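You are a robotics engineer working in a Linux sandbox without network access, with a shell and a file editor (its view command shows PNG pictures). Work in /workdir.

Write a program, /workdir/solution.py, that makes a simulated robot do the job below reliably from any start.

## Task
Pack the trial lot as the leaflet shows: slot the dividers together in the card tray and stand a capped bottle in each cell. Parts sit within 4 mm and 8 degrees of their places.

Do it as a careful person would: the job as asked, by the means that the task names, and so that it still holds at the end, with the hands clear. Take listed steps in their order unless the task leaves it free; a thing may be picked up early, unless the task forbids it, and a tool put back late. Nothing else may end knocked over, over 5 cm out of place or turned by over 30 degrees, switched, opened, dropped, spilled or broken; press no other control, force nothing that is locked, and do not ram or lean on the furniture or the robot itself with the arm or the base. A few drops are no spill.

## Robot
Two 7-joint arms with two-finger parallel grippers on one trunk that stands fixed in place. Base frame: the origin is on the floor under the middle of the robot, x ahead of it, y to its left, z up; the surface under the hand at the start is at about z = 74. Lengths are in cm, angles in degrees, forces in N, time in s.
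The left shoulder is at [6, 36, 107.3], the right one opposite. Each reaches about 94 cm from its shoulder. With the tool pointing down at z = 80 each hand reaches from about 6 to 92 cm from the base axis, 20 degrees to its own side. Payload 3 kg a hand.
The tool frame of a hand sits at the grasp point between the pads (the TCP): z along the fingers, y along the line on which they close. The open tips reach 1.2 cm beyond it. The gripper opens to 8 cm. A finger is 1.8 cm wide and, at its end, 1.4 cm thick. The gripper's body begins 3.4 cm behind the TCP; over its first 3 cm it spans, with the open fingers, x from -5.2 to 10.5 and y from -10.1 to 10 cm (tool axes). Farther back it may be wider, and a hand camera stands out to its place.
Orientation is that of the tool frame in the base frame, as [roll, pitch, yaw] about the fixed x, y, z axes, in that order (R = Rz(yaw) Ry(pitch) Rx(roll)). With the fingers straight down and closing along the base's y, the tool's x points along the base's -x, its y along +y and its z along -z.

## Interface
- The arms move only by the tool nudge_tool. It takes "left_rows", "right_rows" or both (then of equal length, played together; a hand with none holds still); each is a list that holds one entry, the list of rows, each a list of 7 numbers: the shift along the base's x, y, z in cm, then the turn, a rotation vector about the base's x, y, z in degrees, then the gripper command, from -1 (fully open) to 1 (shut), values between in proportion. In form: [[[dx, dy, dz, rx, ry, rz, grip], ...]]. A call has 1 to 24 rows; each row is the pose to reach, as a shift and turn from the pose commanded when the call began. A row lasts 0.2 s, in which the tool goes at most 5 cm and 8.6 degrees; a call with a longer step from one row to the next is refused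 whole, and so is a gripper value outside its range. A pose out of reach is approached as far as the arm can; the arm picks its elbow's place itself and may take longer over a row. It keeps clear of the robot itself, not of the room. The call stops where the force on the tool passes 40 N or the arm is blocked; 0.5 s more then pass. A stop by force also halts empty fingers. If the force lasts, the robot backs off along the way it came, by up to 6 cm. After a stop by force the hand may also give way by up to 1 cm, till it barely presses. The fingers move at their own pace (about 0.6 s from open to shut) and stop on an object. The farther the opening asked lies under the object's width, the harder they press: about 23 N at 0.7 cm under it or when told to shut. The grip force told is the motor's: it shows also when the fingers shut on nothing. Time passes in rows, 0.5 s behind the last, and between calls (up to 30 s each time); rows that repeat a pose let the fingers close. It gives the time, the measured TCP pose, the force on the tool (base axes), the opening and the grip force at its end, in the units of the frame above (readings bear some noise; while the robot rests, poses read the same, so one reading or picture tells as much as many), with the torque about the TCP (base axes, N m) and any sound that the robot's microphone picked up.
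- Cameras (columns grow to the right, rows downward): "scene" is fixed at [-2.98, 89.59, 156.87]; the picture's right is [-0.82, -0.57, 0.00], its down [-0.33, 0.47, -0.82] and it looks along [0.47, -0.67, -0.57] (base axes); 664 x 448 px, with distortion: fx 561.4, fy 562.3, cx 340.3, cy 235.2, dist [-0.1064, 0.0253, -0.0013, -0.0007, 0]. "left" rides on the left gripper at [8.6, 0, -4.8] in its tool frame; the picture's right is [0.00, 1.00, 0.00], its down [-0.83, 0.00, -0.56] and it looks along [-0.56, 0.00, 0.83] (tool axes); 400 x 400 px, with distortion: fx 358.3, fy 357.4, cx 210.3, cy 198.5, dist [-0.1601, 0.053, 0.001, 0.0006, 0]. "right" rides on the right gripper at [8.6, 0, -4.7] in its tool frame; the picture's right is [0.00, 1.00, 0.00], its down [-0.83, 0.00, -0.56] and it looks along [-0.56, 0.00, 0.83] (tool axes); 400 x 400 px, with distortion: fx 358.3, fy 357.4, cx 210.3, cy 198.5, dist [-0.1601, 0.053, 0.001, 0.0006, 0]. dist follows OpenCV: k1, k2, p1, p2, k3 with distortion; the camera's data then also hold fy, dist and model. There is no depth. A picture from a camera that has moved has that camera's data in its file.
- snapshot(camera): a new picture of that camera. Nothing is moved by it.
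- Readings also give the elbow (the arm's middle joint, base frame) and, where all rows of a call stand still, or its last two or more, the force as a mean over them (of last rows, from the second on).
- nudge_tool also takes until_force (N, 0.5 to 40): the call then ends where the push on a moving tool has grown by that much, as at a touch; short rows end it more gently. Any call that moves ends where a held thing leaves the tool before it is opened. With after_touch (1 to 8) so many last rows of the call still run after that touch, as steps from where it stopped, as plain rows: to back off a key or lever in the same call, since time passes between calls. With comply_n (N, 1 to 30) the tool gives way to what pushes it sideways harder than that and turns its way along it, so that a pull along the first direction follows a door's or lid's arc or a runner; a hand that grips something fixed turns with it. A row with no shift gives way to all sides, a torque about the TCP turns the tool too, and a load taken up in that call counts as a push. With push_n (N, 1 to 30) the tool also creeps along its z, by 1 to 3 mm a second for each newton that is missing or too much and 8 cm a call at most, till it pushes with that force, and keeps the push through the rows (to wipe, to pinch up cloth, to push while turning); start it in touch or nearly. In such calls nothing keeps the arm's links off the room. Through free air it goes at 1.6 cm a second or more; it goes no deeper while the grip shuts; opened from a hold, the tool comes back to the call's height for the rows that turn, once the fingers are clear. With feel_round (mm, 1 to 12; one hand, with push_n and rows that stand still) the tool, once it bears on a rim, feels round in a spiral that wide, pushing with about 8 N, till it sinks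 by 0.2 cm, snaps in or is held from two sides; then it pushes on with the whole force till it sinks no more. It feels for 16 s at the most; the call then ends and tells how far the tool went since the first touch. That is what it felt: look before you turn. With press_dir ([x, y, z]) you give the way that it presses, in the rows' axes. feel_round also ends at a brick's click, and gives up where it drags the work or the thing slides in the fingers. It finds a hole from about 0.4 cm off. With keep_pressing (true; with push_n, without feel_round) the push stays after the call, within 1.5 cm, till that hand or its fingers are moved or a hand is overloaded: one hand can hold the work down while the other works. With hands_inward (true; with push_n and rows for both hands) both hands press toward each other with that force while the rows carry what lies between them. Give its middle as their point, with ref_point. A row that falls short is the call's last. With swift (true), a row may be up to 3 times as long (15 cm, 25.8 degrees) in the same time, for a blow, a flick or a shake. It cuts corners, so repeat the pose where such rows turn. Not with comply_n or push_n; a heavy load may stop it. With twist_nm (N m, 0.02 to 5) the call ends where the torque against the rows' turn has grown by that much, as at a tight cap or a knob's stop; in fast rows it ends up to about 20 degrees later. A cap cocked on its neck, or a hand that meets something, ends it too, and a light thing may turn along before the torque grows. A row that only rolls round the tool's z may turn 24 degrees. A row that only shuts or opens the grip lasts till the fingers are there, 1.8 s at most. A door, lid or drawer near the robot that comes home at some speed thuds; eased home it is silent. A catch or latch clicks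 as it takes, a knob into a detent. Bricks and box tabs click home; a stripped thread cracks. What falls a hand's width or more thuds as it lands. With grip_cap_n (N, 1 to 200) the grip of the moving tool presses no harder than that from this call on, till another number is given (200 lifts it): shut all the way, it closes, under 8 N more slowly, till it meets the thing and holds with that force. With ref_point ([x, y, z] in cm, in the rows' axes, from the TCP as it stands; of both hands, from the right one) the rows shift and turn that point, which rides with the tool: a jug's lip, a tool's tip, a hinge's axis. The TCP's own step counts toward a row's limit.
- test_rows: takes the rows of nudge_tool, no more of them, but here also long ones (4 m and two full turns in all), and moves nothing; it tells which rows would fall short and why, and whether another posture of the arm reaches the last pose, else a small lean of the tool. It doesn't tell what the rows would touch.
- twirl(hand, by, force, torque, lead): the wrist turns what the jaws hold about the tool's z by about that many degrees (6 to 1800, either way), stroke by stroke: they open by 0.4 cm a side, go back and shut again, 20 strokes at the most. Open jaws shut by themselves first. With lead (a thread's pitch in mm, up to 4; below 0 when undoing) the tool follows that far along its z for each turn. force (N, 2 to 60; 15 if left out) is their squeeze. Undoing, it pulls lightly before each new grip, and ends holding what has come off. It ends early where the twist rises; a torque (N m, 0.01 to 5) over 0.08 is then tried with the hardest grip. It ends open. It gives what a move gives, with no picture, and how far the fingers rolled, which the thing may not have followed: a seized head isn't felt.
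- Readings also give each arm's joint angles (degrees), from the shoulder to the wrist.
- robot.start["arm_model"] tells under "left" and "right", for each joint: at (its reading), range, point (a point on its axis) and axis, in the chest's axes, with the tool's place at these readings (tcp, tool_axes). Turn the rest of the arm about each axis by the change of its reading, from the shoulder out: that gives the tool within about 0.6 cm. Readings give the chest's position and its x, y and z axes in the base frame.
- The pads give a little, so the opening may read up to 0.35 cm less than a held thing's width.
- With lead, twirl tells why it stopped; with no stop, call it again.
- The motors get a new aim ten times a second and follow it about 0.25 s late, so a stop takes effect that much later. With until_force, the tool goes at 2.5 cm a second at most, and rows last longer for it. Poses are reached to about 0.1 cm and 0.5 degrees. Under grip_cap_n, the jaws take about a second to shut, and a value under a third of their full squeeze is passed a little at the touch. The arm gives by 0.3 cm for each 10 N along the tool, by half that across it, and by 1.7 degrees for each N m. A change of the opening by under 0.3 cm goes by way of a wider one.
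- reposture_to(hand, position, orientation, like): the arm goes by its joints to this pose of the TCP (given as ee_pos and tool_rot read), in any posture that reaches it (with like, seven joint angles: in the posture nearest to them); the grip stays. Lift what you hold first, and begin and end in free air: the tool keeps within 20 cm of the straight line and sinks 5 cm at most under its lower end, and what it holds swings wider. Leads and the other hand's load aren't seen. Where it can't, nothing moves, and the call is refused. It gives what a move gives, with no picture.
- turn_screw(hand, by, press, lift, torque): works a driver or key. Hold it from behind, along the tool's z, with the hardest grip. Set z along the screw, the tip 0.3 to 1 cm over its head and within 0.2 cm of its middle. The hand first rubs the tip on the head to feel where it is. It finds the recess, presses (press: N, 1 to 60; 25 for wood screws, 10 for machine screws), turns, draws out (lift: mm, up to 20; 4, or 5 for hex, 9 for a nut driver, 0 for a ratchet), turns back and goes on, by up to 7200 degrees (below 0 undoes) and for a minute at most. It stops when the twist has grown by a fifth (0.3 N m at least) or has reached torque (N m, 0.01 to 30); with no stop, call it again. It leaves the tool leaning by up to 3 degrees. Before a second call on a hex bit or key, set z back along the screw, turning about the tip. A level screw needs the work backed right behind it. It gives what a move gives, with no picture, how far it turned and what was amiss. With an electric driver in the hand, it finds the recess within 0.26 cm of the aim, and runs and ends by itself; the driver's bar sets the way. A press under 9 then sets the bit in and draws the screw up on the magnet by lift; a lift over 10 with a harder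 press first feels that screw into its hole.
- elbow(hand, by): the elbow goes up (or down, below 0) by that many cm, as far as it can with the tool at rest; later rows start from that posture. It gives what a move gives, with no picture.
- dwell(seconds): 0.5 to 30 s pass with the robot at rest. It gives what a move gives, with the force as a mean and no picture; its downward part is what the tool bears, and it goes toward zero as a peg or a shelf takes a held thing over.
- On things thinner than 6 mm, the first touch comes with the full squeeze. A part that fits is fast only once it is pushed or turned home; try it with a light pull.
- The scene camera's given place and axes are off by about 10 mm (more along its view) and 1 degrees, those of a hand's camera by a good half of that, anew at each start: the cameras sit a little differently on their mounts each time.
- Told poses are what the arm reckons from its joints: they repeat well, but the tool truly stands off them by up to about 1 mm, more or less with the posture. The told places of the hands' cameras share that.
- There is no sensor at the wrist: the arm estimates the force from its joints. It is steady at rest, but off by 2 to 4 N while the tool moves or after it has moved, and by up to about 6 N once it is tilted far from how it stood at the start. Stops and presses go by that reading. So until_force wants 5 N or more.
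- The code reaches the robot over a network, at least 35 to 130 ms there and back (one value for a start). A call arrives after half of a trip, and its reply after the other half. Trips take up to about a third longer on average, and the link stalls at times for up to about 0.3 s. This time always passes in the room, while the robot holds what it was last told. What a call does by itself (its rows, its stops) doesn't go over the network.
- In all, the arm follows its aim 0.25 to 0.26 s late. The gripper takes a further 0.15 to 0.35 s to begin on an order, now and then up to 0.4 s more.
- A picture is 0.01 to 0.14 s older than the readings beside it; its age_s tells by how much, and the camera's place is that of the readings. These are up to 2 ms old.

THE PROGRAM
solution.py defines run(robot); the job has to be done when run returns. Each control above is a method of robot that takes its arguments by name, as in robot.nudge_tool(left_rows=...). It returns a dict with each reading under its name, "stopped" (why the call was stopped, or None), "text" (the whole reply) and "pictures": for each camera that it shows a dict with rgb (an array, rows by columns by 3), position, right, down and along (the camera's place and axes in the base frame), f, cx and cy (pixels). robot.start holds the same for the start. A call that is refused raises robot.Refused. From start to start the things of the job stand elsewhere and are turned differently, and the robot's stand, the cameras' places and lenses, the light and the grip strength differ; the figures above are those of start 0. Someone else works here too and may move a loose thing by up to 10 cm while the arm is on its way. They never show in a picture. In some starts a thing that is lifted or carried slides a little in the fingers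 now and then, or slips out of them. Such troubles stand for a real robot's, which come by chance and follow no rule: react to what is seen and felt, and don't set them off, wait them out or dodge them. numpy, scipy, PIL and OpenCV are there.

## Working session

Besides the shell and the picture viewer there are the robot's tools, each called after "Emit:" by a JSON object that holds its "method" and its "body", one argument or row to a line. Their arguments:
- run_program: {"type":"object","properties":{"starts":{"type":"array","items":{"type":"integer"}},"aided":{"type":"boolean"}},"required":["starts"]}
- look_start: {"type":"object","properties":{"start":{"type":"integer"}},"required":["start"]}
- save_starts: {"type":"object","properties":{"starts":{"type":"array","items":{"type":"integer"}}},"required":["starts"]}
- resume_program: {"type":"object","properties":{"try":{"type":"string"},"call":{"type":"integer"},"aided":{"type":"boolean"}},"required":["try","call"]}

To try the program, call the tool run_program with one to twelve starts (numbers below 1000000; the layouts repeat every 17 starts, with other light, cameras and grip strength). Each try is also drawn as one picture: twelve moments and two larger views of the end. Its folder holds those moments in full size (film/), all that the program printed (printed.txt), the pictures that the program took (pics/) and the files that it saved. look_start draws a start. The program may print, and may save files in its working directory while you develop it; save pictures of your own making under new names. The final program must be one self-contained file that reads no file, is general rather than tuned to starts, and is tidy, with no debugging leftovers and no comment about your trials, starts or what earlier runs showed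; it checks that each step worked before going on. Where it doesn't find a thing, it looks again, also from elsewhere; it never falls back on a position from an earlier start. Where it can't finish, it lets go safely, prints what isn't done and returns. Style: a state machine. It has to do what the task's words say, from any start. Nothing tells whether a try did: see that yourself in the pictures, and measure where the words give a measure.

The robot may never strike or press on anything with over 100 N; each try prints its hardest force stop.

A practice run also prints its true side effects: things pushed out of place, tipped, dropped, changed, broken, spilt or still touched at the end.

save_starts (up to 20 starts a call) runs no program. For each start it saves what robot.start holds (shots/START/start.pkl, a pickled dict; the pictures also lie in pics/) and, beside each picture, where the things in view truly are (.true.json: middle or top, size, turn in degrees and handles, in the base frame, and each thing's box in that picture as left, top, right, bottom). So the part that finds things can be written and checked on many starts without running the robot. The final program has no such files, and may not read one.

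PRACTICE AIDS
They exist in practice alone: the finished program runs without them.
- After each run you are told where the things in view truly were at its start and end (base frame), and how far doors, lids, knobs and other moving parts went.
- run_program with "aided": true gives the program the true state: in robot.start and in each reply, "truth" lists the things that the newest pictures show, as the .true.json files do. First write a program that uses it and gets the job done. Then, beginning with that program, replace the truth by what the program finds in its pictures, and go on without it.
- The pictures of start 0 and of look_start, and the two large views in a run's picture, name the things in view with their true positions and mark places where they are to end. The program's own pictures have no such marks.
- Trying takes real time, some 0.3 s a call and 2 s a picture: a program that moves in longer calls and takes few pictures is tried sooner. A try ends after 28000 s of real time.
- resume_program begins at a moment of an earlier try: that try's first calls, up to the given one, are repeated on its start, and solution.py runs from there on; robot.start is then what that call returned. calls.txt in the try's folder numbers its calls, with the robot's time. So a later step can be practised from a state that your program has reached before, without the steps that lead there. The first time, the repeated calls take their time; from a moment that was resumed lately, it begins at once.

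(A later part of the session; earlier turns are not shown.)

```bash
cd /workdir && sed -n 1,420p vis.py
```

```text
"""Packs the trial lot: two long and three short dividers go into the card tray, then a capped bottle into each cell.

Things are found with the hand cameras by fitting their known shapes to edges in the pictures. Lengths are in cm and
angles in degrees. An aim of a hand is (x, y, z, yaw, tilt, roll), where roll is the slope of the line on which the
fingers close and tilt is the turn about that line away from pointing down.
"""
import contextlib
import functools
import itertools
import math

import cv2
import numpy as np
from scipy.optimize import linear_sum_assignment
from scipy.spatial import ConvexHull, KDTree
from scipy.spatial.transform import Rotation

TABLE = 74.0            # height of the table top
RIM = 80.55             # height of the tray's rim, and of the dividers in their stand
CARRY = 93.5            # height of the TCP at which a held thing clears the tray and the bottles
ALOFT = 104.0           # height of the TCP at which the hand clears the leaflet too
CARD, BLUE = 0, 1       # the two channels in which edges are sought
UP = np.array([0.0, 0.0, 1.0])


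# ---------------------------------------------------------------- geometry

class Pose:
    """Place and axes of a rigid thing. Calling it takes points from its own frame to the outer one."""

    def __init__(self, place, axes=np.eye(3)):
        self.place, self.axes = np.array(place, float), axes

    def __call__(self, points):
        return np.asarray(points, float) @ self.axes.T + self.place

    def __mul__(self, other):
        return Pose(self(other.place), self.axes @ other.axes)

    def inverse(self):
        return Pose(-self.place @ self.axes, self.axes.T)

    def moved(self, twist):
        return self * Pose(twist[:3], cv2.Rodrigues(twist[3:])[0])

    @property
    def yaw(self):
        return bearing(self.axes[:, 1]) - 90

    @property
    def lean(self):
        return math.degrees(math.acos(np.clip(self.axes[2, 2], -1, 1)))


def posed(place=(0, 0, 0), yaw=0.0, lean=0.0, roll=0.0):
    """The pose whose z axis leans by so much towards the direction yaw, and is then rolled about that direction."""
    c, s, cl, sl, cr, sr = (f(math.radians(angle)) for angle in (yaw, lean, roll) for f in (math.cos, math.sin))
    return Pose(place, np.dot([[c, -s * cr, s * sr], [s, c * cr, -c * sr], [0, sr, cr]],
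                              [[cl, 0, sl], [0, 1, 0], [-sl, 0, cl]]))


def tool_pose(aim):
    return posed(aim[:3], aim[3], aim[4] + 180, aim[5])


def heading(yaw):
    return np.array([math.cos(math.radians(yaw)), math.sin(math.radians(yaw)), 0.0])


def bearing(vector):
    return math.degrees(math.atan2(vector[1], vector[0]))


def wrapped(angle):
    return (angle + 180) % 360 - 180


def apart(a, b):
    """Distance as seen from above."""
    return math.hypot(a[0] - b[0], a[1] - b[1])


def box(low, high):
    return np.array(list(itertools.product(*zip(low, high))), float)


def lathe(profile):
    """Rings of points round the z axis, one for each (radius, height)."""
    return np.array([radius * heading(angle) + height * UP for radius, height in profile for angle in range(0, 360, 10)])


def strip(start, end, width=0.3, ends=True):
    """Edge samples (point, direction, outward normal) round a level strip: the upper face of a card on edge."""
    start, end = np.array([*start, 0.0]), np.array([*end, 0.0])
    length = np.linalg.norm(end - start)
    along = (end - start) / length
    side = np.cross(UP, along)
    line = np.linspace(start + 0.3 * along, end - 0.3 * along, round(length / 0.4))
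    samples = [[point + s * side * width / 2, along, s * side] for s in (1, -1) for point in line]
    if ends:
        samples += [[point + s * side, side, k * along] for point, k in ((start, -1), (end, 1)) for s in (-0.03, 0, 0.03)]
    return np.array(samples)


def placed(samples, pose):
    return np.concatenate([pose(samples[:, :1]), samples[:, 1:] @ pose.axes.T], axis=1)


# ---------------------------------------------------------------- the shapes of the parts
# The tray and the dividers have their origin in the middle of their top, with x along their length;
# a bottle has it in its middle, with z towards the cap.

TRAY_EDGES = np.vstack([strip((-10.8, s * 7.9), (10.8, s * 7.9), 0.3, False) for s in (1, -1)]
                       + [strip((s * 10.7, a), (s * 10.7, b), 0.7, False) for s in (1, -1)
                          for a, b in ((-7.7, -3.1), (-2.1, 2.1), (3.1, 7.7))])
TRAY_SOLID = box((-11.1, -8.1, -6.4), (11.1, 8.1, 0))
DIVIDER_EDGES = {"long": np.vstack([strip((a, 0), (b, 0)) for a, b in ((-10.7, -5.75), (-4.75, -0.5), (0.5, 4.75), (5.75, 10.7))]),
                 "short": strip((-7.65, 0), (7.65, 0))}
STAND = [(kind, Pose((0, 3.6 * k, 0))) for k, kind in enumerate(["short"] * 3 + ["long"] * 2, -2)]
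STAND_SOLID = box((-6.5, -9.5, -6.6), (6.5, 9.5, -3.8))
BODY = lathe([(1.92, -4.4), (2.31, -3.9), (2.31, 1.43), (1.53, 2.5)])
CAP = lathe([(2.05, 3.13), (2.05, 4.4)])
TOP = lathe([(2.2, 1.55), (2.05, 4.4)])
CAP_EDGES = np.array([[2.05 * out, np.cross(UP, out), out] for out in lathe([(1.0, 0.0)])])
BODY_CORE = lathe([(1.6, height) for height in (-3.6, -2.0, -0.4, 1.0)])[::4]
CAP_CORE = lathe([(1.3, 3.6), (0.6, 4.2)])[::4]
LEAFLET_WIDTH, LEAFLET_HEIGHT, LEAFLET_SLOPE = 42.0, 26.5, 0.364


# ---------------------------------------------------------------- pictures

class Camera:
    """What is learnt about a hand camera: the error of its mount and the colour in which it sees the table."""

    def __init__(self):
        self.mount = np.zeros(6)
        self.white = np.full(3, 145.0)

    def balance(self, views):
        grid = level_grid((62, 0), 45, 1.5, TABLE)[15:-15]
        colours = np.vstack([sample(view.rgb, view.project(grid))[view.shows(grid)] for view in views])
        self.white = np.median(colours[colours[:, 2] >= np.percentile(colours[:, 2], 45)], axis=0)


class View:
    """One picture of a hand camera."""

    def __init__(self, picture, camera, tool, opening):
        self.rgb, self.camera = np.ascontiguousarray(picture["rgb"], np.uint8), camera
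        axes = np.array([picture["right"], picture["down"], picture["along"]], float).T
        self.told = Pose(picture["position"], Rotation.from_matrix(axes).as_matrix())
        self.focal = np.array([picture["f"], picture.get("fy", picture["f"])], float)
        self.centre = np.array([picture["cx"], picture["cy"]], float)
        self.dist = np.array(picture.get("dist", [0] * 5), float)
        self.fingers = [tool(box((-1.1, s * (opening / 2 - 0.4), -3.0), (1.1, s * (opening / 2 + 2.6), 1.4))) for s in (1, -1)]

    @property
    def eye(self):
        return self.told.moved(self.camera.mount)

    def colours(self):
        """The picture, scaled so that the table top is (1, 1, 1)."""
        return cv2.GaussianBlur(self.rgb.astype(np.float32), (0, 0), 0.7) / self.camera.white.astype(np.float32)

    def channels(self):
        return np.dstack([self.colours[..., 0] - 0.6 * self.colours[..., 2], self.colours[..., 2]])

    def project(self, points):
        local = self.eye.inverse()(points)
        depth = np.maximum(local[..., 2], np.hypot(local[..., 0], local[..., 1]) / 4 + 1e-6)
        x, y = local[..., 0] / depth, local[..., 1] / depth
        k1, k2, p1, p2, k3 = self.dist
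        r = np.minimum(x * x + y * y, 1.2)
        scale = 1 + r * (k1 + r * (k2 + r * k3))
        bent = [x * scale + 2 * p1 * x * y + p2 * (r + 2 * x * x), y * scale + p1 * (r + 2 * y * y) + 2 * p2 * x * y]
        return np.stack(bent, axis=-1) * self.focal + self.centre

    def rays(self, pixels):
        flat = ((np.asarray(pixels, float) - self.centre) / self.focal).reshape(-1, 1, 2)
        rays = np.insert(cv2.undistortPoints(flat, np.eye(3), self.dist)[:, 0], 2, 1.0, axis=1) @ self.eye.axes.T
        return rays / np.linalg.norm(rays, axis=1, keepdims=True)

    def at_height(self, pixels, height):
        """Where the rays of these pixels pass that height, 80 cm away at the most."""
        rays, eye = self.rays(pixels), self.eye.place
        return eye + rays * np.minimum((height - eye[2]) / np.minimum(rays[:, 2:], -0.01), 80)

    def free(self, solids=()):
        """Mask of the pixels that neither the fingers nor the given convex solids cover."""
        mask = np.zeros(self.rgb.shape[:2], np.uint8)
        mask[3:-3, 3:-3] = 1
        for solid in [*self.fingers, *solids]:
            cv2.fillConvexPoly(mask, cv2.convexHull(self.project(solid).round().astype(np.int32)), 0)
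        return mask

    def shows(self, points, solids=()):
        return sample(self.free(solids), self.project(points)) > 0


def sample(image, pixels):
    """The image's values at an array of pixel positions; zero outside it."""
    flat = pixels.reshape(-1, 2).astype(np.float32)
    padded = np.pad(flat, ((0, 64 - len(flat) % 64), (0, 0))).reshape(-1, 64, 2)
    values = cv2.remap(image, padded, None, cv2.INTER_LINEAR).reshape(-1, *image.shape[2:])
    return values[:len(flat)].reshape(*pixels.shape[:-1], *image.shape[2:])


def level_grid(centre, span, step, height):
    ticks = np.arange(-round(span / step), round(span / step) + 1) * step
    x, y = np.meshgrid(centre[0] + ticks, centre[1] + ticks, indexing="ij")
    return np.dstack([x, y, np.full_like(x, height)])


def peaks(score, distance, count):
    """Indices of the highest values of a map that lie at least so many cells apart."""
    score, found = score.astype(np.float32), []
    for _ in range(count):
        i, j = np.unravel_index(np.argmax(score), score.shape)
        found.append((i, j))
        cv2.circle(score, (int(j), int(i)), round(distance), -1.0, -1)
    return found


# ---------------------------------------------------------------- fitting shapes to edges

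def card_outline(samples, solids=()):
    """Outline of a thing made of cards on edge, whose upper faces are brighter and browner than what is round them."""
    def outline(view, pose):
        points = pose(samples[:, 0])
        pixels = view.project(points)
        along, outward = (view.project(points + 0.05 * samples[:, k] @ pose.axes.T) - pixels for k in (1, 2))
        normals = along[:, ::-1] * (1, -1) / np.maximum(np.linalg.norm(along, axis=1, keepdims=True), 1e-9)
        normals *= np.sign(np.sum(normals * outward, axis=1, keepdims=True))
        seen = view.shows(points, solids)
        return points[seen], normals[seen], CARD
    return outline


def silhouette(view, solid):
    """Evenly spaced points round a convex solid's outline, and the outward normals in the picture."""
    pixels = view.project(solid)
    loop = cv2.convexHull(pixels.astype(np.float32), returnPoints=False)[:, 0]
    loop = np.r_[loop, loop[0]]
    sides = np.diff(pixels[loop], axis=0)
    marks = np.r_[0, np.cumsum(np.linalg.norm(sides, axis=1))]
    at = np.linspace(0, marks[-1], 60, endpoint=False)
    side = sides[np.minimum(np.searchsorted(marks, at, side="right"), len(sides)) - 1]
    points = np.stack([np.interp(at, marks, solid[loop, k]) for k in range(3)], axis=1)
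    return points, side[:, ::-1] * (1, -1) / np.maximum(np.linalg.norm(side, axis=1, keepdims=True), 1e-9)


def bottle_outline(solids=(), with_body=True):
    """Outline of a bottle: its white cap is bluer than what is round it, and its amber body is less blue."""
    def outline(view, pose):
        body, cap = pose(BODY), pose(CAP)
        cap_in_front = pose.inverse()(view.eye.place)[2] > 2.0
        parts = [(cap, 1, [] if cap_in_front else [body]), (body, -1, [cap] if cap_in_front else [])]
        points, normals = [], []
        for solid, sign, cover in parts[:1 + with_body]:
            rim, outward = silhouette(view, solid)
            seen = view.shows(rim, [*solids, *cover])
            points.append(rim[seen])
            normals.append(sign * outward[seen])
        return np.vstack(points), np.vstack(normals), BLUE
    return outline


def match_edges(view, points, normals, channel, reach):
    """Seeks the strongest near step from bright to dark along each normal.

    Gives its distance in pixels, a weight for it, and how fast the outline shifts there as the point moves."""
    offsets = np.arange(-reach - 1.5, reach + 1.6, 0.5)
    pixels = view.project(points)
    across = pixels[:, None] + offsets[:, None] * normals[:, None]
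    tangents = (normals[:, ::-1] * (1, -1))[:, None]
    values = np.mean([sample(view.channels, across + k * tangents)[..., channel] for k in (-1.5, 0, 1.5)], axis=0)
    step, offsets = values[:, :-4] - values[:, 4:], offsets[3:-3]
    middle, rows = step[:, 1:-1], np.arange(len(points))
    tops = (middle >= step[:, :-2]) & (middle > step[:, 2:]) & (middle > 0)
    best = np.argmax(tops * np.minimum(middle, 0.15) * np.exp(-(offsets / reach) ** 2), axis=1)
    before, top, after = (step[rows, best + k] for k in range(3))
    shift = offsets[best] + 0.25 * np.clip((before - after) / np.minimum(before - 2 * top + after, -1e-6), -1, 1)
    weight = tops[rows, best] * np.clip((top - 0.015) / 0.07, 0, 1)
    slope = [np.sum((view.project(points + 0.01 * axis) - pixels) * normals, axis=1) / 0.01 for axis in np.eye(3)]
    return shift, weight, np.stack(slope, axis=1)


def twist_rows(pose, points, slope):
    return np.c_[slope @ pose.axes, np.cross(points - pose.place, slope) @ pose.axes]


class Fit:
    """A fitted pose, with the share and the number of its edge samples that the pictures bear out."""

    def __init__(self, pose, share=0.0, count=0.0):
        self.pose, self.share, self.count = pose, share, count

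    def good(self, share, count):
        return self.share >= share and self.count >= count


def fit(views, outline, pose, sigma, reaches=(6, 4, 3, 2, 2), camera=None):
    """Shifts and turns a shape, by about sigma along and about its own axes, till its edges lie on those in the views.

    Given a camera, it fits the error of that camera's mount as well."""
    sigma = np.r_[sigma, [0.5 if camera else 0.0] * 6] * np.tile(np.repeat([1, math.pi / 180], 3), 2)
    total = np.r_[np.zeros(6), camera.mount if camera else np.zeros(6)] / np.maximum(sigma, 1e-9)
    result = Fit(pose)
    for reach in reaches:
        matches = []
        for view in views:
            points, normals, channel = outline(view, pose)
            if len(points):
                shift, weight, slope = match_edges(view, points, normals, channel, reach)
                rows = np.c_[twist_rows(pose, points, slope), -twist_rows(view.eye, points, slope)] * sigma
                matches.append((rows, shift, weight))
        if not matches:
            return Fit(pose)
        rows, shifts, weights = map(np.concatenate, zip(*matches))
        change = np.zeros(12)
        for scale in np.geomspace(reach, max(0.7, reach / 4), 5):
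            trust = weights / (1 + ((shifts - rows @ change) / scale) ** 2) ** 2
            change = np.linalg.solve(rows.T @ (rows * trust[:, None]) + np.eye(12), rows.T @ (trust * shifts) - total)
        total += change
        pose = pose.moved((change * sigma)[:6])
        if camera:
            camera.mount = (total * sigma)[6:]
        agreed = weights * (np.abs(shifts - rows @ change) < 1.4)
        result = Fit(pose, agreed.mean(), agreed.sum())
    return result


def search(view, samples, channel, centre, radius, height, yaws=(0,), count=1, step=0.15):
    """Tries a level outline at every place round a centre and at every yaw; gives the best (score, pose) pairs."""
    margin = round(np.linalg.norm(samples[:, 0], axis=1).max() / step) + 1
    grid = level_grid(centre, radius + margin * step, step, height)
    gx, gy = np.gradient(cv2.GaussianBlur(sample(view.channels, view.project(grid))[..., channel], (0, 0), 0.6))
    size, near = np.hypot(gx, gy) + 1e-6, np.ones((3, 3))
    strength = cv2.erode(np.uint8(view.shows(grid)), near) * np.clip(size / 0.04, 0, 1)
    facing = [cv2.dilate(strength * np.clip(-(gx * math.cos(a) + gy * math.sin(a)) / size, 0, 1) ** 6, near)
              for a in np.radians(np.arange(0, 360, 10))]
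    width = len(grid) - 2 * margin
    scores = np.zeros((len(yaws), width, width), np.float32)
    for score, yaw in zip(scores, yaws):
        for point, _, outward in placed(samples, posed(yaw=yaw)):
            i, j = round(point[0] / step) + margin, round(point[1] / step) + margin
            score += facing[round(bearing(outward) / 10) % 36][i:i + width, j:j + width]
    best = scores.max(axis=0) / len(samples)
    return [(best[i, j], posed(grid[i + margin, j + margin], yaws[np.argmax(scores[:, i, j])]))
            for i, j in peaks(best, 3.0 / step, count)]


# ---------------------------------------------------------------- finding things

def card_heaps(views, count):
    """The places on the table that the views agree are most covered with card."""
    grid = level_grid((60, 0), 70, 1.0, TABLE + 3.5)
    hits, looks = np.zeros(grid.shape[:2]), np.zeros(grid.shape[:2])
    for view in views:
        red, green, blue = np.moveaxis(sample(view.colours, view.project(grid)), -1, 0)
        seen = view.shows(grid)
        hits += seen & (red > 1.3 * blue) & (red < 1.5 * green) & (red > 0.2)
        looks += seen
    cover = cv2.GaussianBlur((hits / (looks + 0.3)) ** 2, (0, 0), 5)
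    return [grid[i, j] for i, j in peaks(cover, 17, count)]


def textured_points(views):
    """Points in space, triangulated from the features that two views share."""
    sift, features, points = cv2.SIFT_create(contrastThreshold=0.02), [], []
    for view in views:
        keys, codes = sift.detectAndCompute(cv2.cvtColor(view.rgb, cv2.COLOR_RGB2GRAY), view.free())
        if len(keys) > 5:
            features.append((view.eye.place, view.rays([key.pt for key in keys]), codes))
    for (a, rays_a, codes_a), (b, rays_b, codes_b) in itertools.combinations(features, 2):
        if 8 < np.linalg.norm(a - b) < 45:
            for best, second in cv2.BFMatcher().knnMatch(codes_a, codes_b, k=2):
                if best.distance < 0.8 * second.distance:
                    ray_a, ray_b = rays_a[best.queryIdx], rays_b[best.trainIdx]
                    s, t = np.linalg.lstsq(np.c_[ray_a, -ray_b], b - a, rcond=None)[0]
                    if min(s, t) > 10 and np.linalg.norm(a + s * ray_a - b - t * ray_b) < 1.5:
                        points.append((a + s * ray_a + b + t * ray_b) / 2)
    return np.reshape(points, (-1, 3))


def find_leaflet(views, margin):
    """Points that cover the leaflet's leaning board, a margin in front of it; none if it isn't seen."""
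    points = textured_points(views) - TABLE * UP
    points = points[(points[:, 2] > 2) & (points[:, 2] < LEAFLET_HEIGHT)]
    best = (12, None, None)
    for yaw in range(-40, 41):
        depth = points @ (heading(yaw) - LEAFLET_SLOPE * UP)
        counts, edges = np.histogram(depth, np.arange(40, 130, 0.2), weights=0.2 + (points[:, 2] > 10))
        votes = np.convolve(counts, np.ones(7), "same")
        if votes.max() > best[0]:
            best = (votes.max(), yaw, np.abs(depth - edges[np.argmax(votes)] - 0.1) < 0.7)
    _, yaw, inside = best
    if yaw is None:
        return np.zeros((0, 3))
    frame = posed(TABLE * UP, yaw)
    x, y, z = (points[inside] @ frame.axes).T
    foot = np.median(x - LEAFLET_SLOPE * z) - margin
    right, left = np.percentile(y[np.abs(y - np.median(y)) < LEAFLET_WIDTH * 0.7], (2, 98))
    return frame([(foot + LEAFLET_SLOPE * height, side, height) for height in np.arange(0, LEAFLET_HEIGHT + 1, 1.5)
                  for side in np.arange(min(right, left - LEAFLET_WIDTH), max(left, right + LEAFLET_WIDTH), 1.5)])


def amber(colours):
    red, green, blue = np.moveaxis(colours, -1, 0)
    return ((blue < 0.27) & (green < 0.68 * red + 0.025) | (green < 0.17)) & (red > 0.04)


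def white(colours):
    red, _, blue = np.moveaxis(colours, -1, 0)
    return (blue > 0.4) & (red > 0.85 * blue) & (red < 1.15 * blue)


def bottle_colours(views, pose, solids=()):
```

```bash
cd /workdir && sed -n 420,470p vis.py && sed -n 1,400p job.py
```

```text
def bottle_colours(views, pose, solids=()):
    """The shares of a bottle's cap that look white and of its body that look amber; nan for a part out of sight."""
    cap, body = [], []
    for view in views:
        cap_in_front = pose.inverse()(view.eye.place)[2] > 2.0
        points = pose(CAP_CORE)[view.shows(pose(CAP_CORE), [*solids, *([] if cap_in_front else [pose(BODY)])])]
        cap += list(white(sample(view.colours, view.project(points))))
        points = pose(BODY_CORE)[view.shows(pose(BODY_CORE), [*solids, pose(CAP * (1.1, 1.1, 1.0))])]
        body += list(amber(sample(view.colours, view.project(points))))
    return [np.mean(part) if len(part) >= 8 else math.nan for part in (cap, body)]


def standing_bottles(views, taken):
    """Poses of the upright bottles on the table that the views show, other than those near the poses taken."""
    found = []
    for view in views:
        corners = view.at_height(box((0, 0), np.subtract(view.rgb.shape[1::-1], (0, 30))), TABLE + 8.8)
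        centre, radius = (corners.min(axis=0) + corners.max(axis=0)) / 2, min(40, np.ptp(corners, axis=0).max() / 2)
        for score, top in search(view, CAP_EDGES, BLUE, centre, radius, TABLE + 8.8, count=24, step=0.2):
            pose = Pose(top.place - 4.4 * UP)
            if score < 0.45 or any(apart(pose.place, other.place) < 3.5 for other in [*taken, *found]):
                continue
            showing = [other for other in views if other.shows(pose(CAP_CORE)).mean() > 0.3]
            if bottle_colours(showing, pose)[1] > 0.4:
                result = fit(showing, bottle_outline(), pose, (0.5, 0.5, 0.1, 0.5, 0.5, 0), (9, 6, 4, 3, 2, 2))
                cap, body = bottle_colours(showing, result.pose)
                if result.good(0.45, 25) and cap > 0.7 and body > 0.55:
                    found.append(result.pose)
    return found


def lying_bottles(views, solids):
    """Poses of the bottles that lie on the table where the given solids leave a patch of amber unexplained."""
    found = []
    for view in views:
        cover = [*solids, *(pose(BODY * 1.15) for pose in found)]
        patches = cv2.morphologyEx(view.free(cover) & amber(view.colours), cv2.MORPH_OPEN, np.ones((7, 7)))
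        _, _, stats, middles = cv2.connectedComponentsWithStats(patches)
        for area, place in zip(stats[1:, -1], view.at_height(middles, TABLE + 2.35)[1:]):
            if not 8 < area * (np.linalg.norm(place - view.eye.place) / view.focal[0]) ** 2 < 90:
                continue
            showing = [other for other in views if other.shows(place + box((-3, -3, 0), (3, 3, 0))).all()]
            showing = sorted(showing, key=lambda other: np.linalg.norm(other.eye.place - place))[:3]
            guesses = [posed(place + 1.1 * heading(yaw), yaw, 90) for yaw in range(0, 360, 20)]
            fits = [fit(showing, bottle_outline(solids), guess, (0.1, 1, 1, 8, 1.5, 0), (12, 9, 6, 4, 3, 2, 2))
                    for guess in guesses if np.prod(bottle_colours(showing, guess, solids)) > 0.3]
            best = max(fits, key=lambda result: result.count, default=Fit(None))
            if best.good(0.6, 35) and np.prod(bottle_colours(showing, best.pose, solids)) > 0.5:
                found += [best.pose] * all(apart(best.pose.place, pose.place) > 4 for pose in found)
    return found
from vis import *  #DEV


# ---------------------------------------------------------------- the hands

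class Lost(Exception):
    """The held thing has left the fingers."""


class Blocked(Exception):
    """A move could not be made, or did not get to its end."""


class Hand:
    def __init__(self, robot, name):
        self.robot, self.name, self.side = robot, name, 1 if name == "left" else -1
        self.shoulder = np.array([6.0, 36.0 * self.side, 107.3])
        self.rest = np.array([38.0, 50.0 * self.side, 106.0, 0.0, 0.0, 0.0])
        self.reading, self.command, self.least_opening = robot.start, -1.0, None
        self.camera = Camera()
        self.eye = self.pose.inverse() * View(robot.start["pictures"][name], self.camera, self.pose, 8.0).told

    @property
    def pose(self):
        axes = Rotation.from_euler("xyz", self.reading[self.name + "_tool_rot"], degrees=True).as_matrix()
        return Pose(self.reading[self.name + "_ee_pos"], axes)

    @property
    def aim(self):
        return self.aim_for(self.pose)

    @property
    def opening(self):
        return self.reading[self.name + "_opening"]

    @property
    def holding(self):
        return self.least_opening is not None

    def facing(self, place):
        return bearing(np.subtract(place[:3], self.shoulder))

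    def aim_for(self, tool):
        """The aim for a pose of the tool, with its yaw counted round the way that the last joint can turn."""
        middle = self.facing(tool.place) - 45 * self.side
        tilt, roll = math.atan2(tool.axes[2, 0], -tool.axes[2, 2]), math.asin(np.clip(tool.axes[2, 1], -1, 1))
        return np.array([*tool.place, middle + wrapped(tool.yaw - middle), math.degrees(tilt), math.degrees(roll)])

    def spare_reach(self, aim):
        """How far the wrist stays inside its workspace at that aim; below zero the arm can't take it."""
        if abs(aim[3] - self.facing(aim) + 45 * self.side) > 152 or abs(aim[4]) > 75 or abs(aim[5]) > 35:
            return -1.0
        axis = tool_pose(aim).axes[:, 2]
        flange = aim[:3] - 21.0 * axis - self.shoulder
        along = flange @ axis
        wrist = math.hypot(along, np.linalg.norm(flange - along * axis) - 8.8)
        return min(71.0 - wrist, wrist - 23.5)

    def rows(self, aims):
        pose, turn, rows = self.pose, np.zeros(3), []
        for aim in aims:
            short = Rotation.from_matrix(tool_pose(aim).axes @ pose.axes.T).as_rotvec(degrees=True)
            long = short * (1 - 360 / max(np.linalg.norm(short), 1e-6))
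            turn = short if np.linalg.norm(short - turn) < np.linalg.norm(long - turn) else long
            rows.append(np.r_[aim[:3] - pose.place, turn, self.command].tolist())
        return {self.name + "_rows": [rows]}

    def can_follow(self, path):
        """Asks the robot whether the arm can pass through these aims."""
        legs = [(a, b) for a, b in zip([self.aim, *path], path) if np.abs(a - b).max() > 0.3]
        aims = [aim for a, b in legs for aim in between(a, b, 99, 70)]
        try:
            return not aims or "every row is in reach" in self.robot.test_rows(**self.rows(aims[:24]))["text"]
        except self.robot.Refused:
            return False

    def nudge(self, aims, **options):
        self.reading = self.robot.nudge_tool(**self.rows(aims), **options)
        stop = self.reading["stopped"] or ""
        note_reading(self)  #DEV
        if self.holding and ("left the tool" in stop or self.opening < self.least_opening):
            self.least_opening = None
            raise Lost
        if "out of reach" in self.reading["text"] or stop and "as much as was asked" not in stop:
            raise Blocked
        return bool(stop)

    def move(self, *path, step=4.0, **options):
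        """Goes along straight lines through the aims and comes to rest; True if a touch ends it before."""
        aims = [aim for a, b in zip([self.aim, *path], path) for aim in between(a, b, step, 7.0)]
        for k in range(0, len(aims), 22):
            part = aims[k:k + 22]
            if self.nudge(part + part[-1:] * 2, **options):
                return True
        return False

    def feel_to(self, aim, force=7.0, step=0.4):
        """Goes to the aim unless something is in the way, and gives how far short of it the hand stands.

        The force reading is noisy in motion, so a touch only counts when it comes again at the same place."""
        short = math.inf
        for _ in range(5):
            touched = self.move(aim, step=step, until_force=force)
            before, short = short, np.linalg.norm(self.pose.place - aim[:3])
            if not touched or short < 0.3 or before - short < 0.3:
                break
        return short

    def open(self, opening):
        self.command, self.least_opening = 1 - opening / 4, None
        self.nudge([self.aim] * 2)

    def shut(self, width):
        """Grips a thing of about that width; False if the fingers stop somewhere else."""
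        self.command = 1 - max(0.0, width - 1.0) / 4
        self.nudge([self.aim] * 3)
        if max(0.08, width - 0.4) < self.opening < width + 0.3:
            self.least_opening = max(0.06, width - 0.5)
        return self.holding

    def look(self):
        picture = self.robot.snapshot(camera=self.name)["pictures"][self.name]
        note_view()  #DEV
        return View(picture, self.camera, self.pose, self.opening)


def between(start, goal, step, turn):
    """Aims on the line from start to goal, no farther apart than that step and that turn."""
    count = max(np.linalg.norm(goal[:3] - start[:3]) / step, np.linalg.norm(goal[3:] - start[3:]) / turn, 1)
    return list(np.linspace(start, goal, math.ceil(count) + 1)[1:])


def raised(aim, height):
    return np.r_[aim[:2], max(aim[2], height), aim[3:]]


def shifted(aim, shift):
    return aim + np.r_[shift, 0, 0, 0]


def backed(aim, distance):
    return shifted(aim, -distance * tool_pose(aim).axes[:, 2])


def box_distance(points, low, high):
    return np.linalg.norm(np.maximum(np.maximum(low - points, points - high), 0), axis=1).min(initial=99.0)


def clearance(aim, opening, obstacles):
    """The gap that fingertips, fingers and the gripper's body keep from the obstacle points and from the table."""
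    tool, gap = tool_pose(aim), opening / 2
    points = tool.inverse()(obstacles)
    points[:, 1] = np.abs(points[:, 1])
    lows = np.array([(-0.9, gap, -1.2), (-1.3, gap, -3.4), (-5.2, 0, -24)])
    highs = np.array([(0.9, gap + 1.4, 1.2), (1.3, gap + 3.0, -1.2), (10.5, 10, -3.4)])
    slopes = np.array([tool.axes[2, 0], -abs(tool.axes[2, 1]), tool.axes[2, 2]])
    lowest = aim[2] + np.minimum(lows * slopes, highs * slopes).sum(axis=1).min()
    return min(lowest - TABLE, *(box_distance(points, low, high) for low, high in zip(lows, highs)))


# ---------------------------------------------------------------- the parts and their places

class Grip:
    """A way to hold a part: at a height on its axis, with the tool slanted against that axis and a little short of it."""

    def __init__(self, height, slant, width, spread, cost, short=0.0):
        self.tool = posed(height * UP, lean=slant + 180) * Pose(-short * UP)
        self.width, self.opening, self.cost = width, width + spread, cost


class Kind:
    """A kind of part: its extent, points on its surface, and the grips with which it can be put into the tray."""

    def __init__(self, name, low, high, skin, grips):
        self.name, self.low, self.high, self.skin, self.grips = name, np.array(low), np.array(high), skin, grips


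def divider_kind(name, half):
    skin = np.array([(x, 0, z) for x in np.linspace(-half, half, 22) for z in (0, -2.9, -5.8)])
    grips = [Grip(height, slant, 0.3, 1.9, cost + 2 * abs(slant))
             for height, cost in ((-0.9, 0), (-0.4, 45)) for slant in (0, 8, -8, 15, -12, 21, 27)]
    return Kind(name, (-half, -0.15, -5.8), (half, 0.15, 0), skin, grips)


DIVIDERS = {"long": divider_kind("long", 10.7), "short": divider_kind("short", 7.65)}
BOTTLE = Kind("bottle", (-2.3, -2.3, -4.4), (2.3, 2.3, 4.4),
              lathe([(2.3, -4.4), (2.3, -2.5), (2.3, -0.5), (2.3, 1.5), (2.05, 3.1), (2.05, 4.4), (0.8, 4.4)])[::3],
              [Grip(3.7, slant, 4.0, 2.2, 2 * abs(slant)) for slant in (0, 8, -8, 15, -12, 21, -18, 27, -25, -33)])
RIGHTING_GRIPS = [Grip(3.7, slant, 4.0, spread, cost + more, short)          # suit a bottle both lying and standing
                  for slant, cost in ((-45, 0), (-38, 10), (-55, 10), (-65, 30), (65, 30), (72, 40))
                  for spread, short, more in ((2.2, 0.0, 0), (1.1, 0.4, 30))]
LIFTING_GRIPS = [Grip(height, slant, width, 1.2, abs(abs(slant) - 90), 0.6)  # only take a fallen bottle elsewhere
                 for height, width in ((3.7, 4.0), (0.0, 4.55), (-2.8, 4.55))
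                 for slant in (-40, -55, -70, -90, -110, 70, 90, 110, 125, 140)]
TRAY_SKIN = np.vstack([TRAY_EDGES[::2, 0] - depth * UP for depth in (0, 1.7, 3.4, 5)])
STAND_SKIN = np.array([(x, y, -4.0) for x in np.linspace(-6, 6, 9) for y in np.linspace(-9, 9, 13)])
ENTRY_SHIFTS = ((0, 0), (0, 0), (0.2, 0), (-0.2, 0), (0, 0.25), (0, -0.25))


class Part:
    """A loose part and where it is."""

    def __init__(self, kind, pose):
        self.kind, self.pose = kind, pose

    @property
    def upright(self):
        return self.pose.lean < 12

    @property
    def skin(self):
        return self.pose(self.kind.skin)

    def frames(self, yaw=0.0):
        """Its pose, spun about its axis in the ways that make no difference to it."""
        if self.kind is not BOTTLE:
            return [self.pose, self.pose * posed(yaw=180)]
        if self.upright:
            return [self.pose * posed(yaw=spin + yaw - self.pose.yaw) for spin in np.arange(0, 360, 22.5)]
        level = posed(self.pose.place, bearing(self.pose.axes[:, 2]), self.pose.lean)
        return [level * posed(yaw=spin) for spin in range(0, 360, 12)]


class Seat:
    """The place of a part in the tray, and the spins about its axis at which the fingers have room there."""

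    def __init__(self, kind, pose, spins):
        self.kind, self.pose, self.spins, self.filled = kind, pose, spins, False


def leaflet_seats(tray):
    """The seats in the leaflet's order: long dividers, short ones, then bottles row by row, each from the far side."""
    far_x, far_y = np.where(tray.place[:2] @ tray.axes[:2, :2] > 0, 1, -1)
    return ([Seat(DIVIDERS["long"], Pose((0, 2.63 * far_y * k, -0.2)), (0, 180)) for k in (1, -1)]
            + [Seat(DIVIDERS["short"], posed((5.25 * far_x * k, 0, -0.2), 90), (0, 180)) for k in (1, 0, -1)]
            + [Seat(BOTTLE, Pose((5.25 * far_x * k, 5.26 * far_y * row, -1.55)), (45, 135, 225, 315))
               for row in (1, 0, -1) for k in (1.5, 0.5, -0.5, -1.5)])


class Transfer:
    """A planned move of one part, from the pose origin to the pose goal, which may be that of a seat."""

    def __init__(self, hand, part, grip, origin, goal, seat):
        self.hand, self.part, self.grip, self.origin, self.goal, self.seat = hand, part, grip, origin, goal, seat
        self.held = grip.tool.inverse()     # the part's pose in the tool frame
        self.tries = 0

    @property
    def pick(self):
        return self.hand.aim_for(self.origin * self.grip.tool)

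    @property
    def place(self):
        return self.hand.aim_for(self.goal * self.held.inverse())

    @property
    def load(self):
        return Part(self.part.kind, self.held)


# ---------------------------------------------------------------- what is known of the table

class Bench:
    def __init__(self, robot):
        self.hands = [Hand(robot, name) for name in ("left", "right")]
        self.leaflet = np.zeros((0, 3))
        self.tray = self.stand = None
        self.seats, self.parts = [], []
        self.footholds = []     # places where something stood, so that there is table between them

    def loose(self, kind):
        return [part for part in self.parts if part.kind is kind]

    def packed(self):
        return [Part(seat.kind, self.tray * seat.pose) for seat in self.seats if seat.filled]

    def over_tray(self, place, margin=0.0):
        return bool(np.all(np.abs(self.tray.inverse()(place)[:2]) < np.array([11.1, 8.1]) + margin))

    def off_table(self, places):
        """How far the places lie outside the area that is known to be table; below zero inside it."""
        sides = ConvexHull(np.array(self.footholds)[:, :2], qhull_options="QJ").equations
        return (np.asarray(places)[..., :2] @ sides[:, :2].T + sides[:, 2]).max(axis=-1)

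    def obstacles(self, but=None):
        fixed = [pose(skin) for pose, skin in ((self.tray, TRAY_SKIN), (self.stand, STAND_SKIN)) if pose]
        return np.vstack([self.leaflet, *fixed, *(part.skin for part in self.parts + self.packed() if part is not but)])

    def nearest_hand(self, place):
        return min(self.hands, key=lambda hand: apart(hand.shoulder, place))

    # ---- getting about

    def route(self, hand, start, goal, opening, load=None):
        """A clear path from one aim to another that goes up, across and down; None if there is none."""
        obstacles = self.obstacles()

        def clear(aim):
            if load:
                points = (tool_pose(aim) * load.pose).inverse()(obstacles)
                if box_distance(points, load.kind.low, load.kind.high) < 0.3:
                    return False
            return hand.spare_reach(aim) > -0.5 and clearance(aim, opening, obstacles) > 0.3

        for inward, height in ((0, CARRY), (12, CARRY), (0, ALOFT), (12, ALOFT), (24, CARRY)):
            ends = [raised(start, height), raised(goal, height)]
            detour = [shifted(aim, -inward * heading(hand.facing(aim))) for aim in ends if inward]
            path = [ends[0], *detour, ends[1]]
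            if all(clear(aim) for a, b in zip(path, path[1:]) for aim in between(a, b, 3, 12)):
                return path + [goal]
        return None

    def travel(self, hand, goal, load=None, step=4.0):
        path = self.route(hand, hand.aim, goal, hand.opening, load)
        if path is None:
            raise Blocked
        hand.move(*path, step=step)

    def park(self, hand):
        if np.linalg.norm(hand.aim[:3] - hand.rest[:3]) > 1:
            hand.move(*self.route(hand, hand.aim, hand.rest, hand.opening) or (raised(hand.aim, ALOFT), hand.rest))

    def make_room_for(self, hand):
        for other in self.hands:
            if other is not hand:
                self.park(other)

    # ---- looking

    def viewpoint(self, hand, target, distance, yaw):
        """An aim at that yaw from which the hand's camera looks at the target; None if there is none."""
        obstacles = self.obstacles()
        for tilt in (22, 12, 0, -10, -20):
            tool = posed(yaw=yaw, lean=tilt + 180)
            centre = (tool * hand.eye.moved(hand.camera.mount))((0, -0.1 * distance, distance))
            aim = hand.aim_for(Pose(target - centre, tool.axes))
            if aim[2] > CARRY - 2 and hand.spare_reach(aim) > 0.5 and clearance(aim, 8.0, obstacles) > 2:
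                return aim
        return None

    def look_from(self, hand, aims):
        """Views from those of the aims that the hand can get to."""
        self.make_room_for(hand)
        for aim in aims:
            path = None if aim is None else self.route(hand, hand.aim, aim, hand.opening)
            if path and hand.can_follow(path):
                hand.move(*path)
                yield hand.look()

    def look_at(self, target, distance, count, hand=None):
        """Up to so many views of a target, from different sides, beginning near the hand's present yaw."""
        hand = hand or self.nearest_hand(target)
        yaw = hand.facing(target) + np.clip(wrapped(hand.aim[3] - hand.facing(target)), -60, 60)
        aims = (self.viewpoint(hand, target + side * heading(yaw + 90), far, yaw + turn)
                for far in (distance, distance + 10) for turn, side in ((0, 0), (-40, -3), (40, 3), (-80, 0), (80, 0)))
        return list(itertools.islice(self.look_from(hand, aims), count))

    def fit_tray(self, views, load=None):
        """Brings the tray's pose up to date; False if the views don't show it near there."""
        edges = np.vstack([TRAY_EDGES] + [placed(DIVIDER_EDGES[seat.kind.name], seat.pose) for seat in self.seats
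                                          if seat.filled and seat.kind is not BOTTLE])
        solids = [part.pose(TOP * (1.1, 1.1, 1.0)) for part in self.parts + self.packed() if part.kind is BOTTLE]
        if load and load.kind is BOTTLE:
            solids.append(load.pose(BODY * 1.05))
        elif load:
            solids.append(load.pose(box(load.kind.low - (0.3, 0.2, 1.5), load.kind.high + 0.2)))
        result = fit(views, card_outline(edges, solids), self.tray, (0.2, 0.2, 0, 0, 0, 0.7), (8, 5, 3, 2, 2))
        note('fit_tray', round(float(result.share), 2), round(result.count), (self.tray.inverse() * result.pose).place[:2].round(2), round((self.tray.inverse() * result.pose).yaw, 2), true_error('tray', result.pose))  #DEV
        if result.good(0.45, 30):
            self.tray = result.pose
        return result.good(0.45, 30)

    def find_tray(self):
        """Finds the tray again after it may have been moved; gives the views that show it."""
        views, last = self.look_at(self.tray.place, 34, 2), self.tray
        for view in views:
            self.tray = search(view, TRAY_EDGES[::2], CARD, last.place, 13, RIM, last.yaw + np.arange(-44, 45, 2))[0][1]
            if self.fit_tray(views):
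                return views
        self.tray = last
        return views if self.fit_tray(views) else []

    def find_dividers(self, place):
        """Looks near a place for the stand, with the dividers that have not yet been taken from it."""
        slots, yaws = STAND, np.arange(0, 360, 2)
        stocked = [part for part in self.parts if part.kind is not BOTTLE and not self.over_tray(part.pose.place)]
        if self.stand:
            slots = [(part.kind.name, self.stand.inverse() * part.pose) for part in stocked]
            yaws = self.stand.yaw + np.arange(-44, 45, 2)
        edges = np.vstack([placed(DIVIDER_EDGES[name], slot) for name, slot in slots])
        views = self.look_at(np.r_[place[:2], RIM], 29, 2)
        for view in views:
            score, pose = search(view, edges[::3], CARD, place, 11, RIM, yaws)[0]
            result = fit(views, card_outline(edges), pose, (1, 1, 0.05, 0, 0, 2))
            note('stand', round(float(score), 2), round(float(result.share), 2), result.pose.place.round(2), round(result.pose.yaw, 1))  #DEV
            if score > 0.55 and result.good(0.65, 40 * len(slots)):
                self.stand = result.pose
                self.parts = [part for part in self.parts if part not in stocked]
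                self.parts += [Part(DIVIDERS[name], self.stand * slot) for name, slot in slots]
                self.footholds.append(self.stand.place)
```

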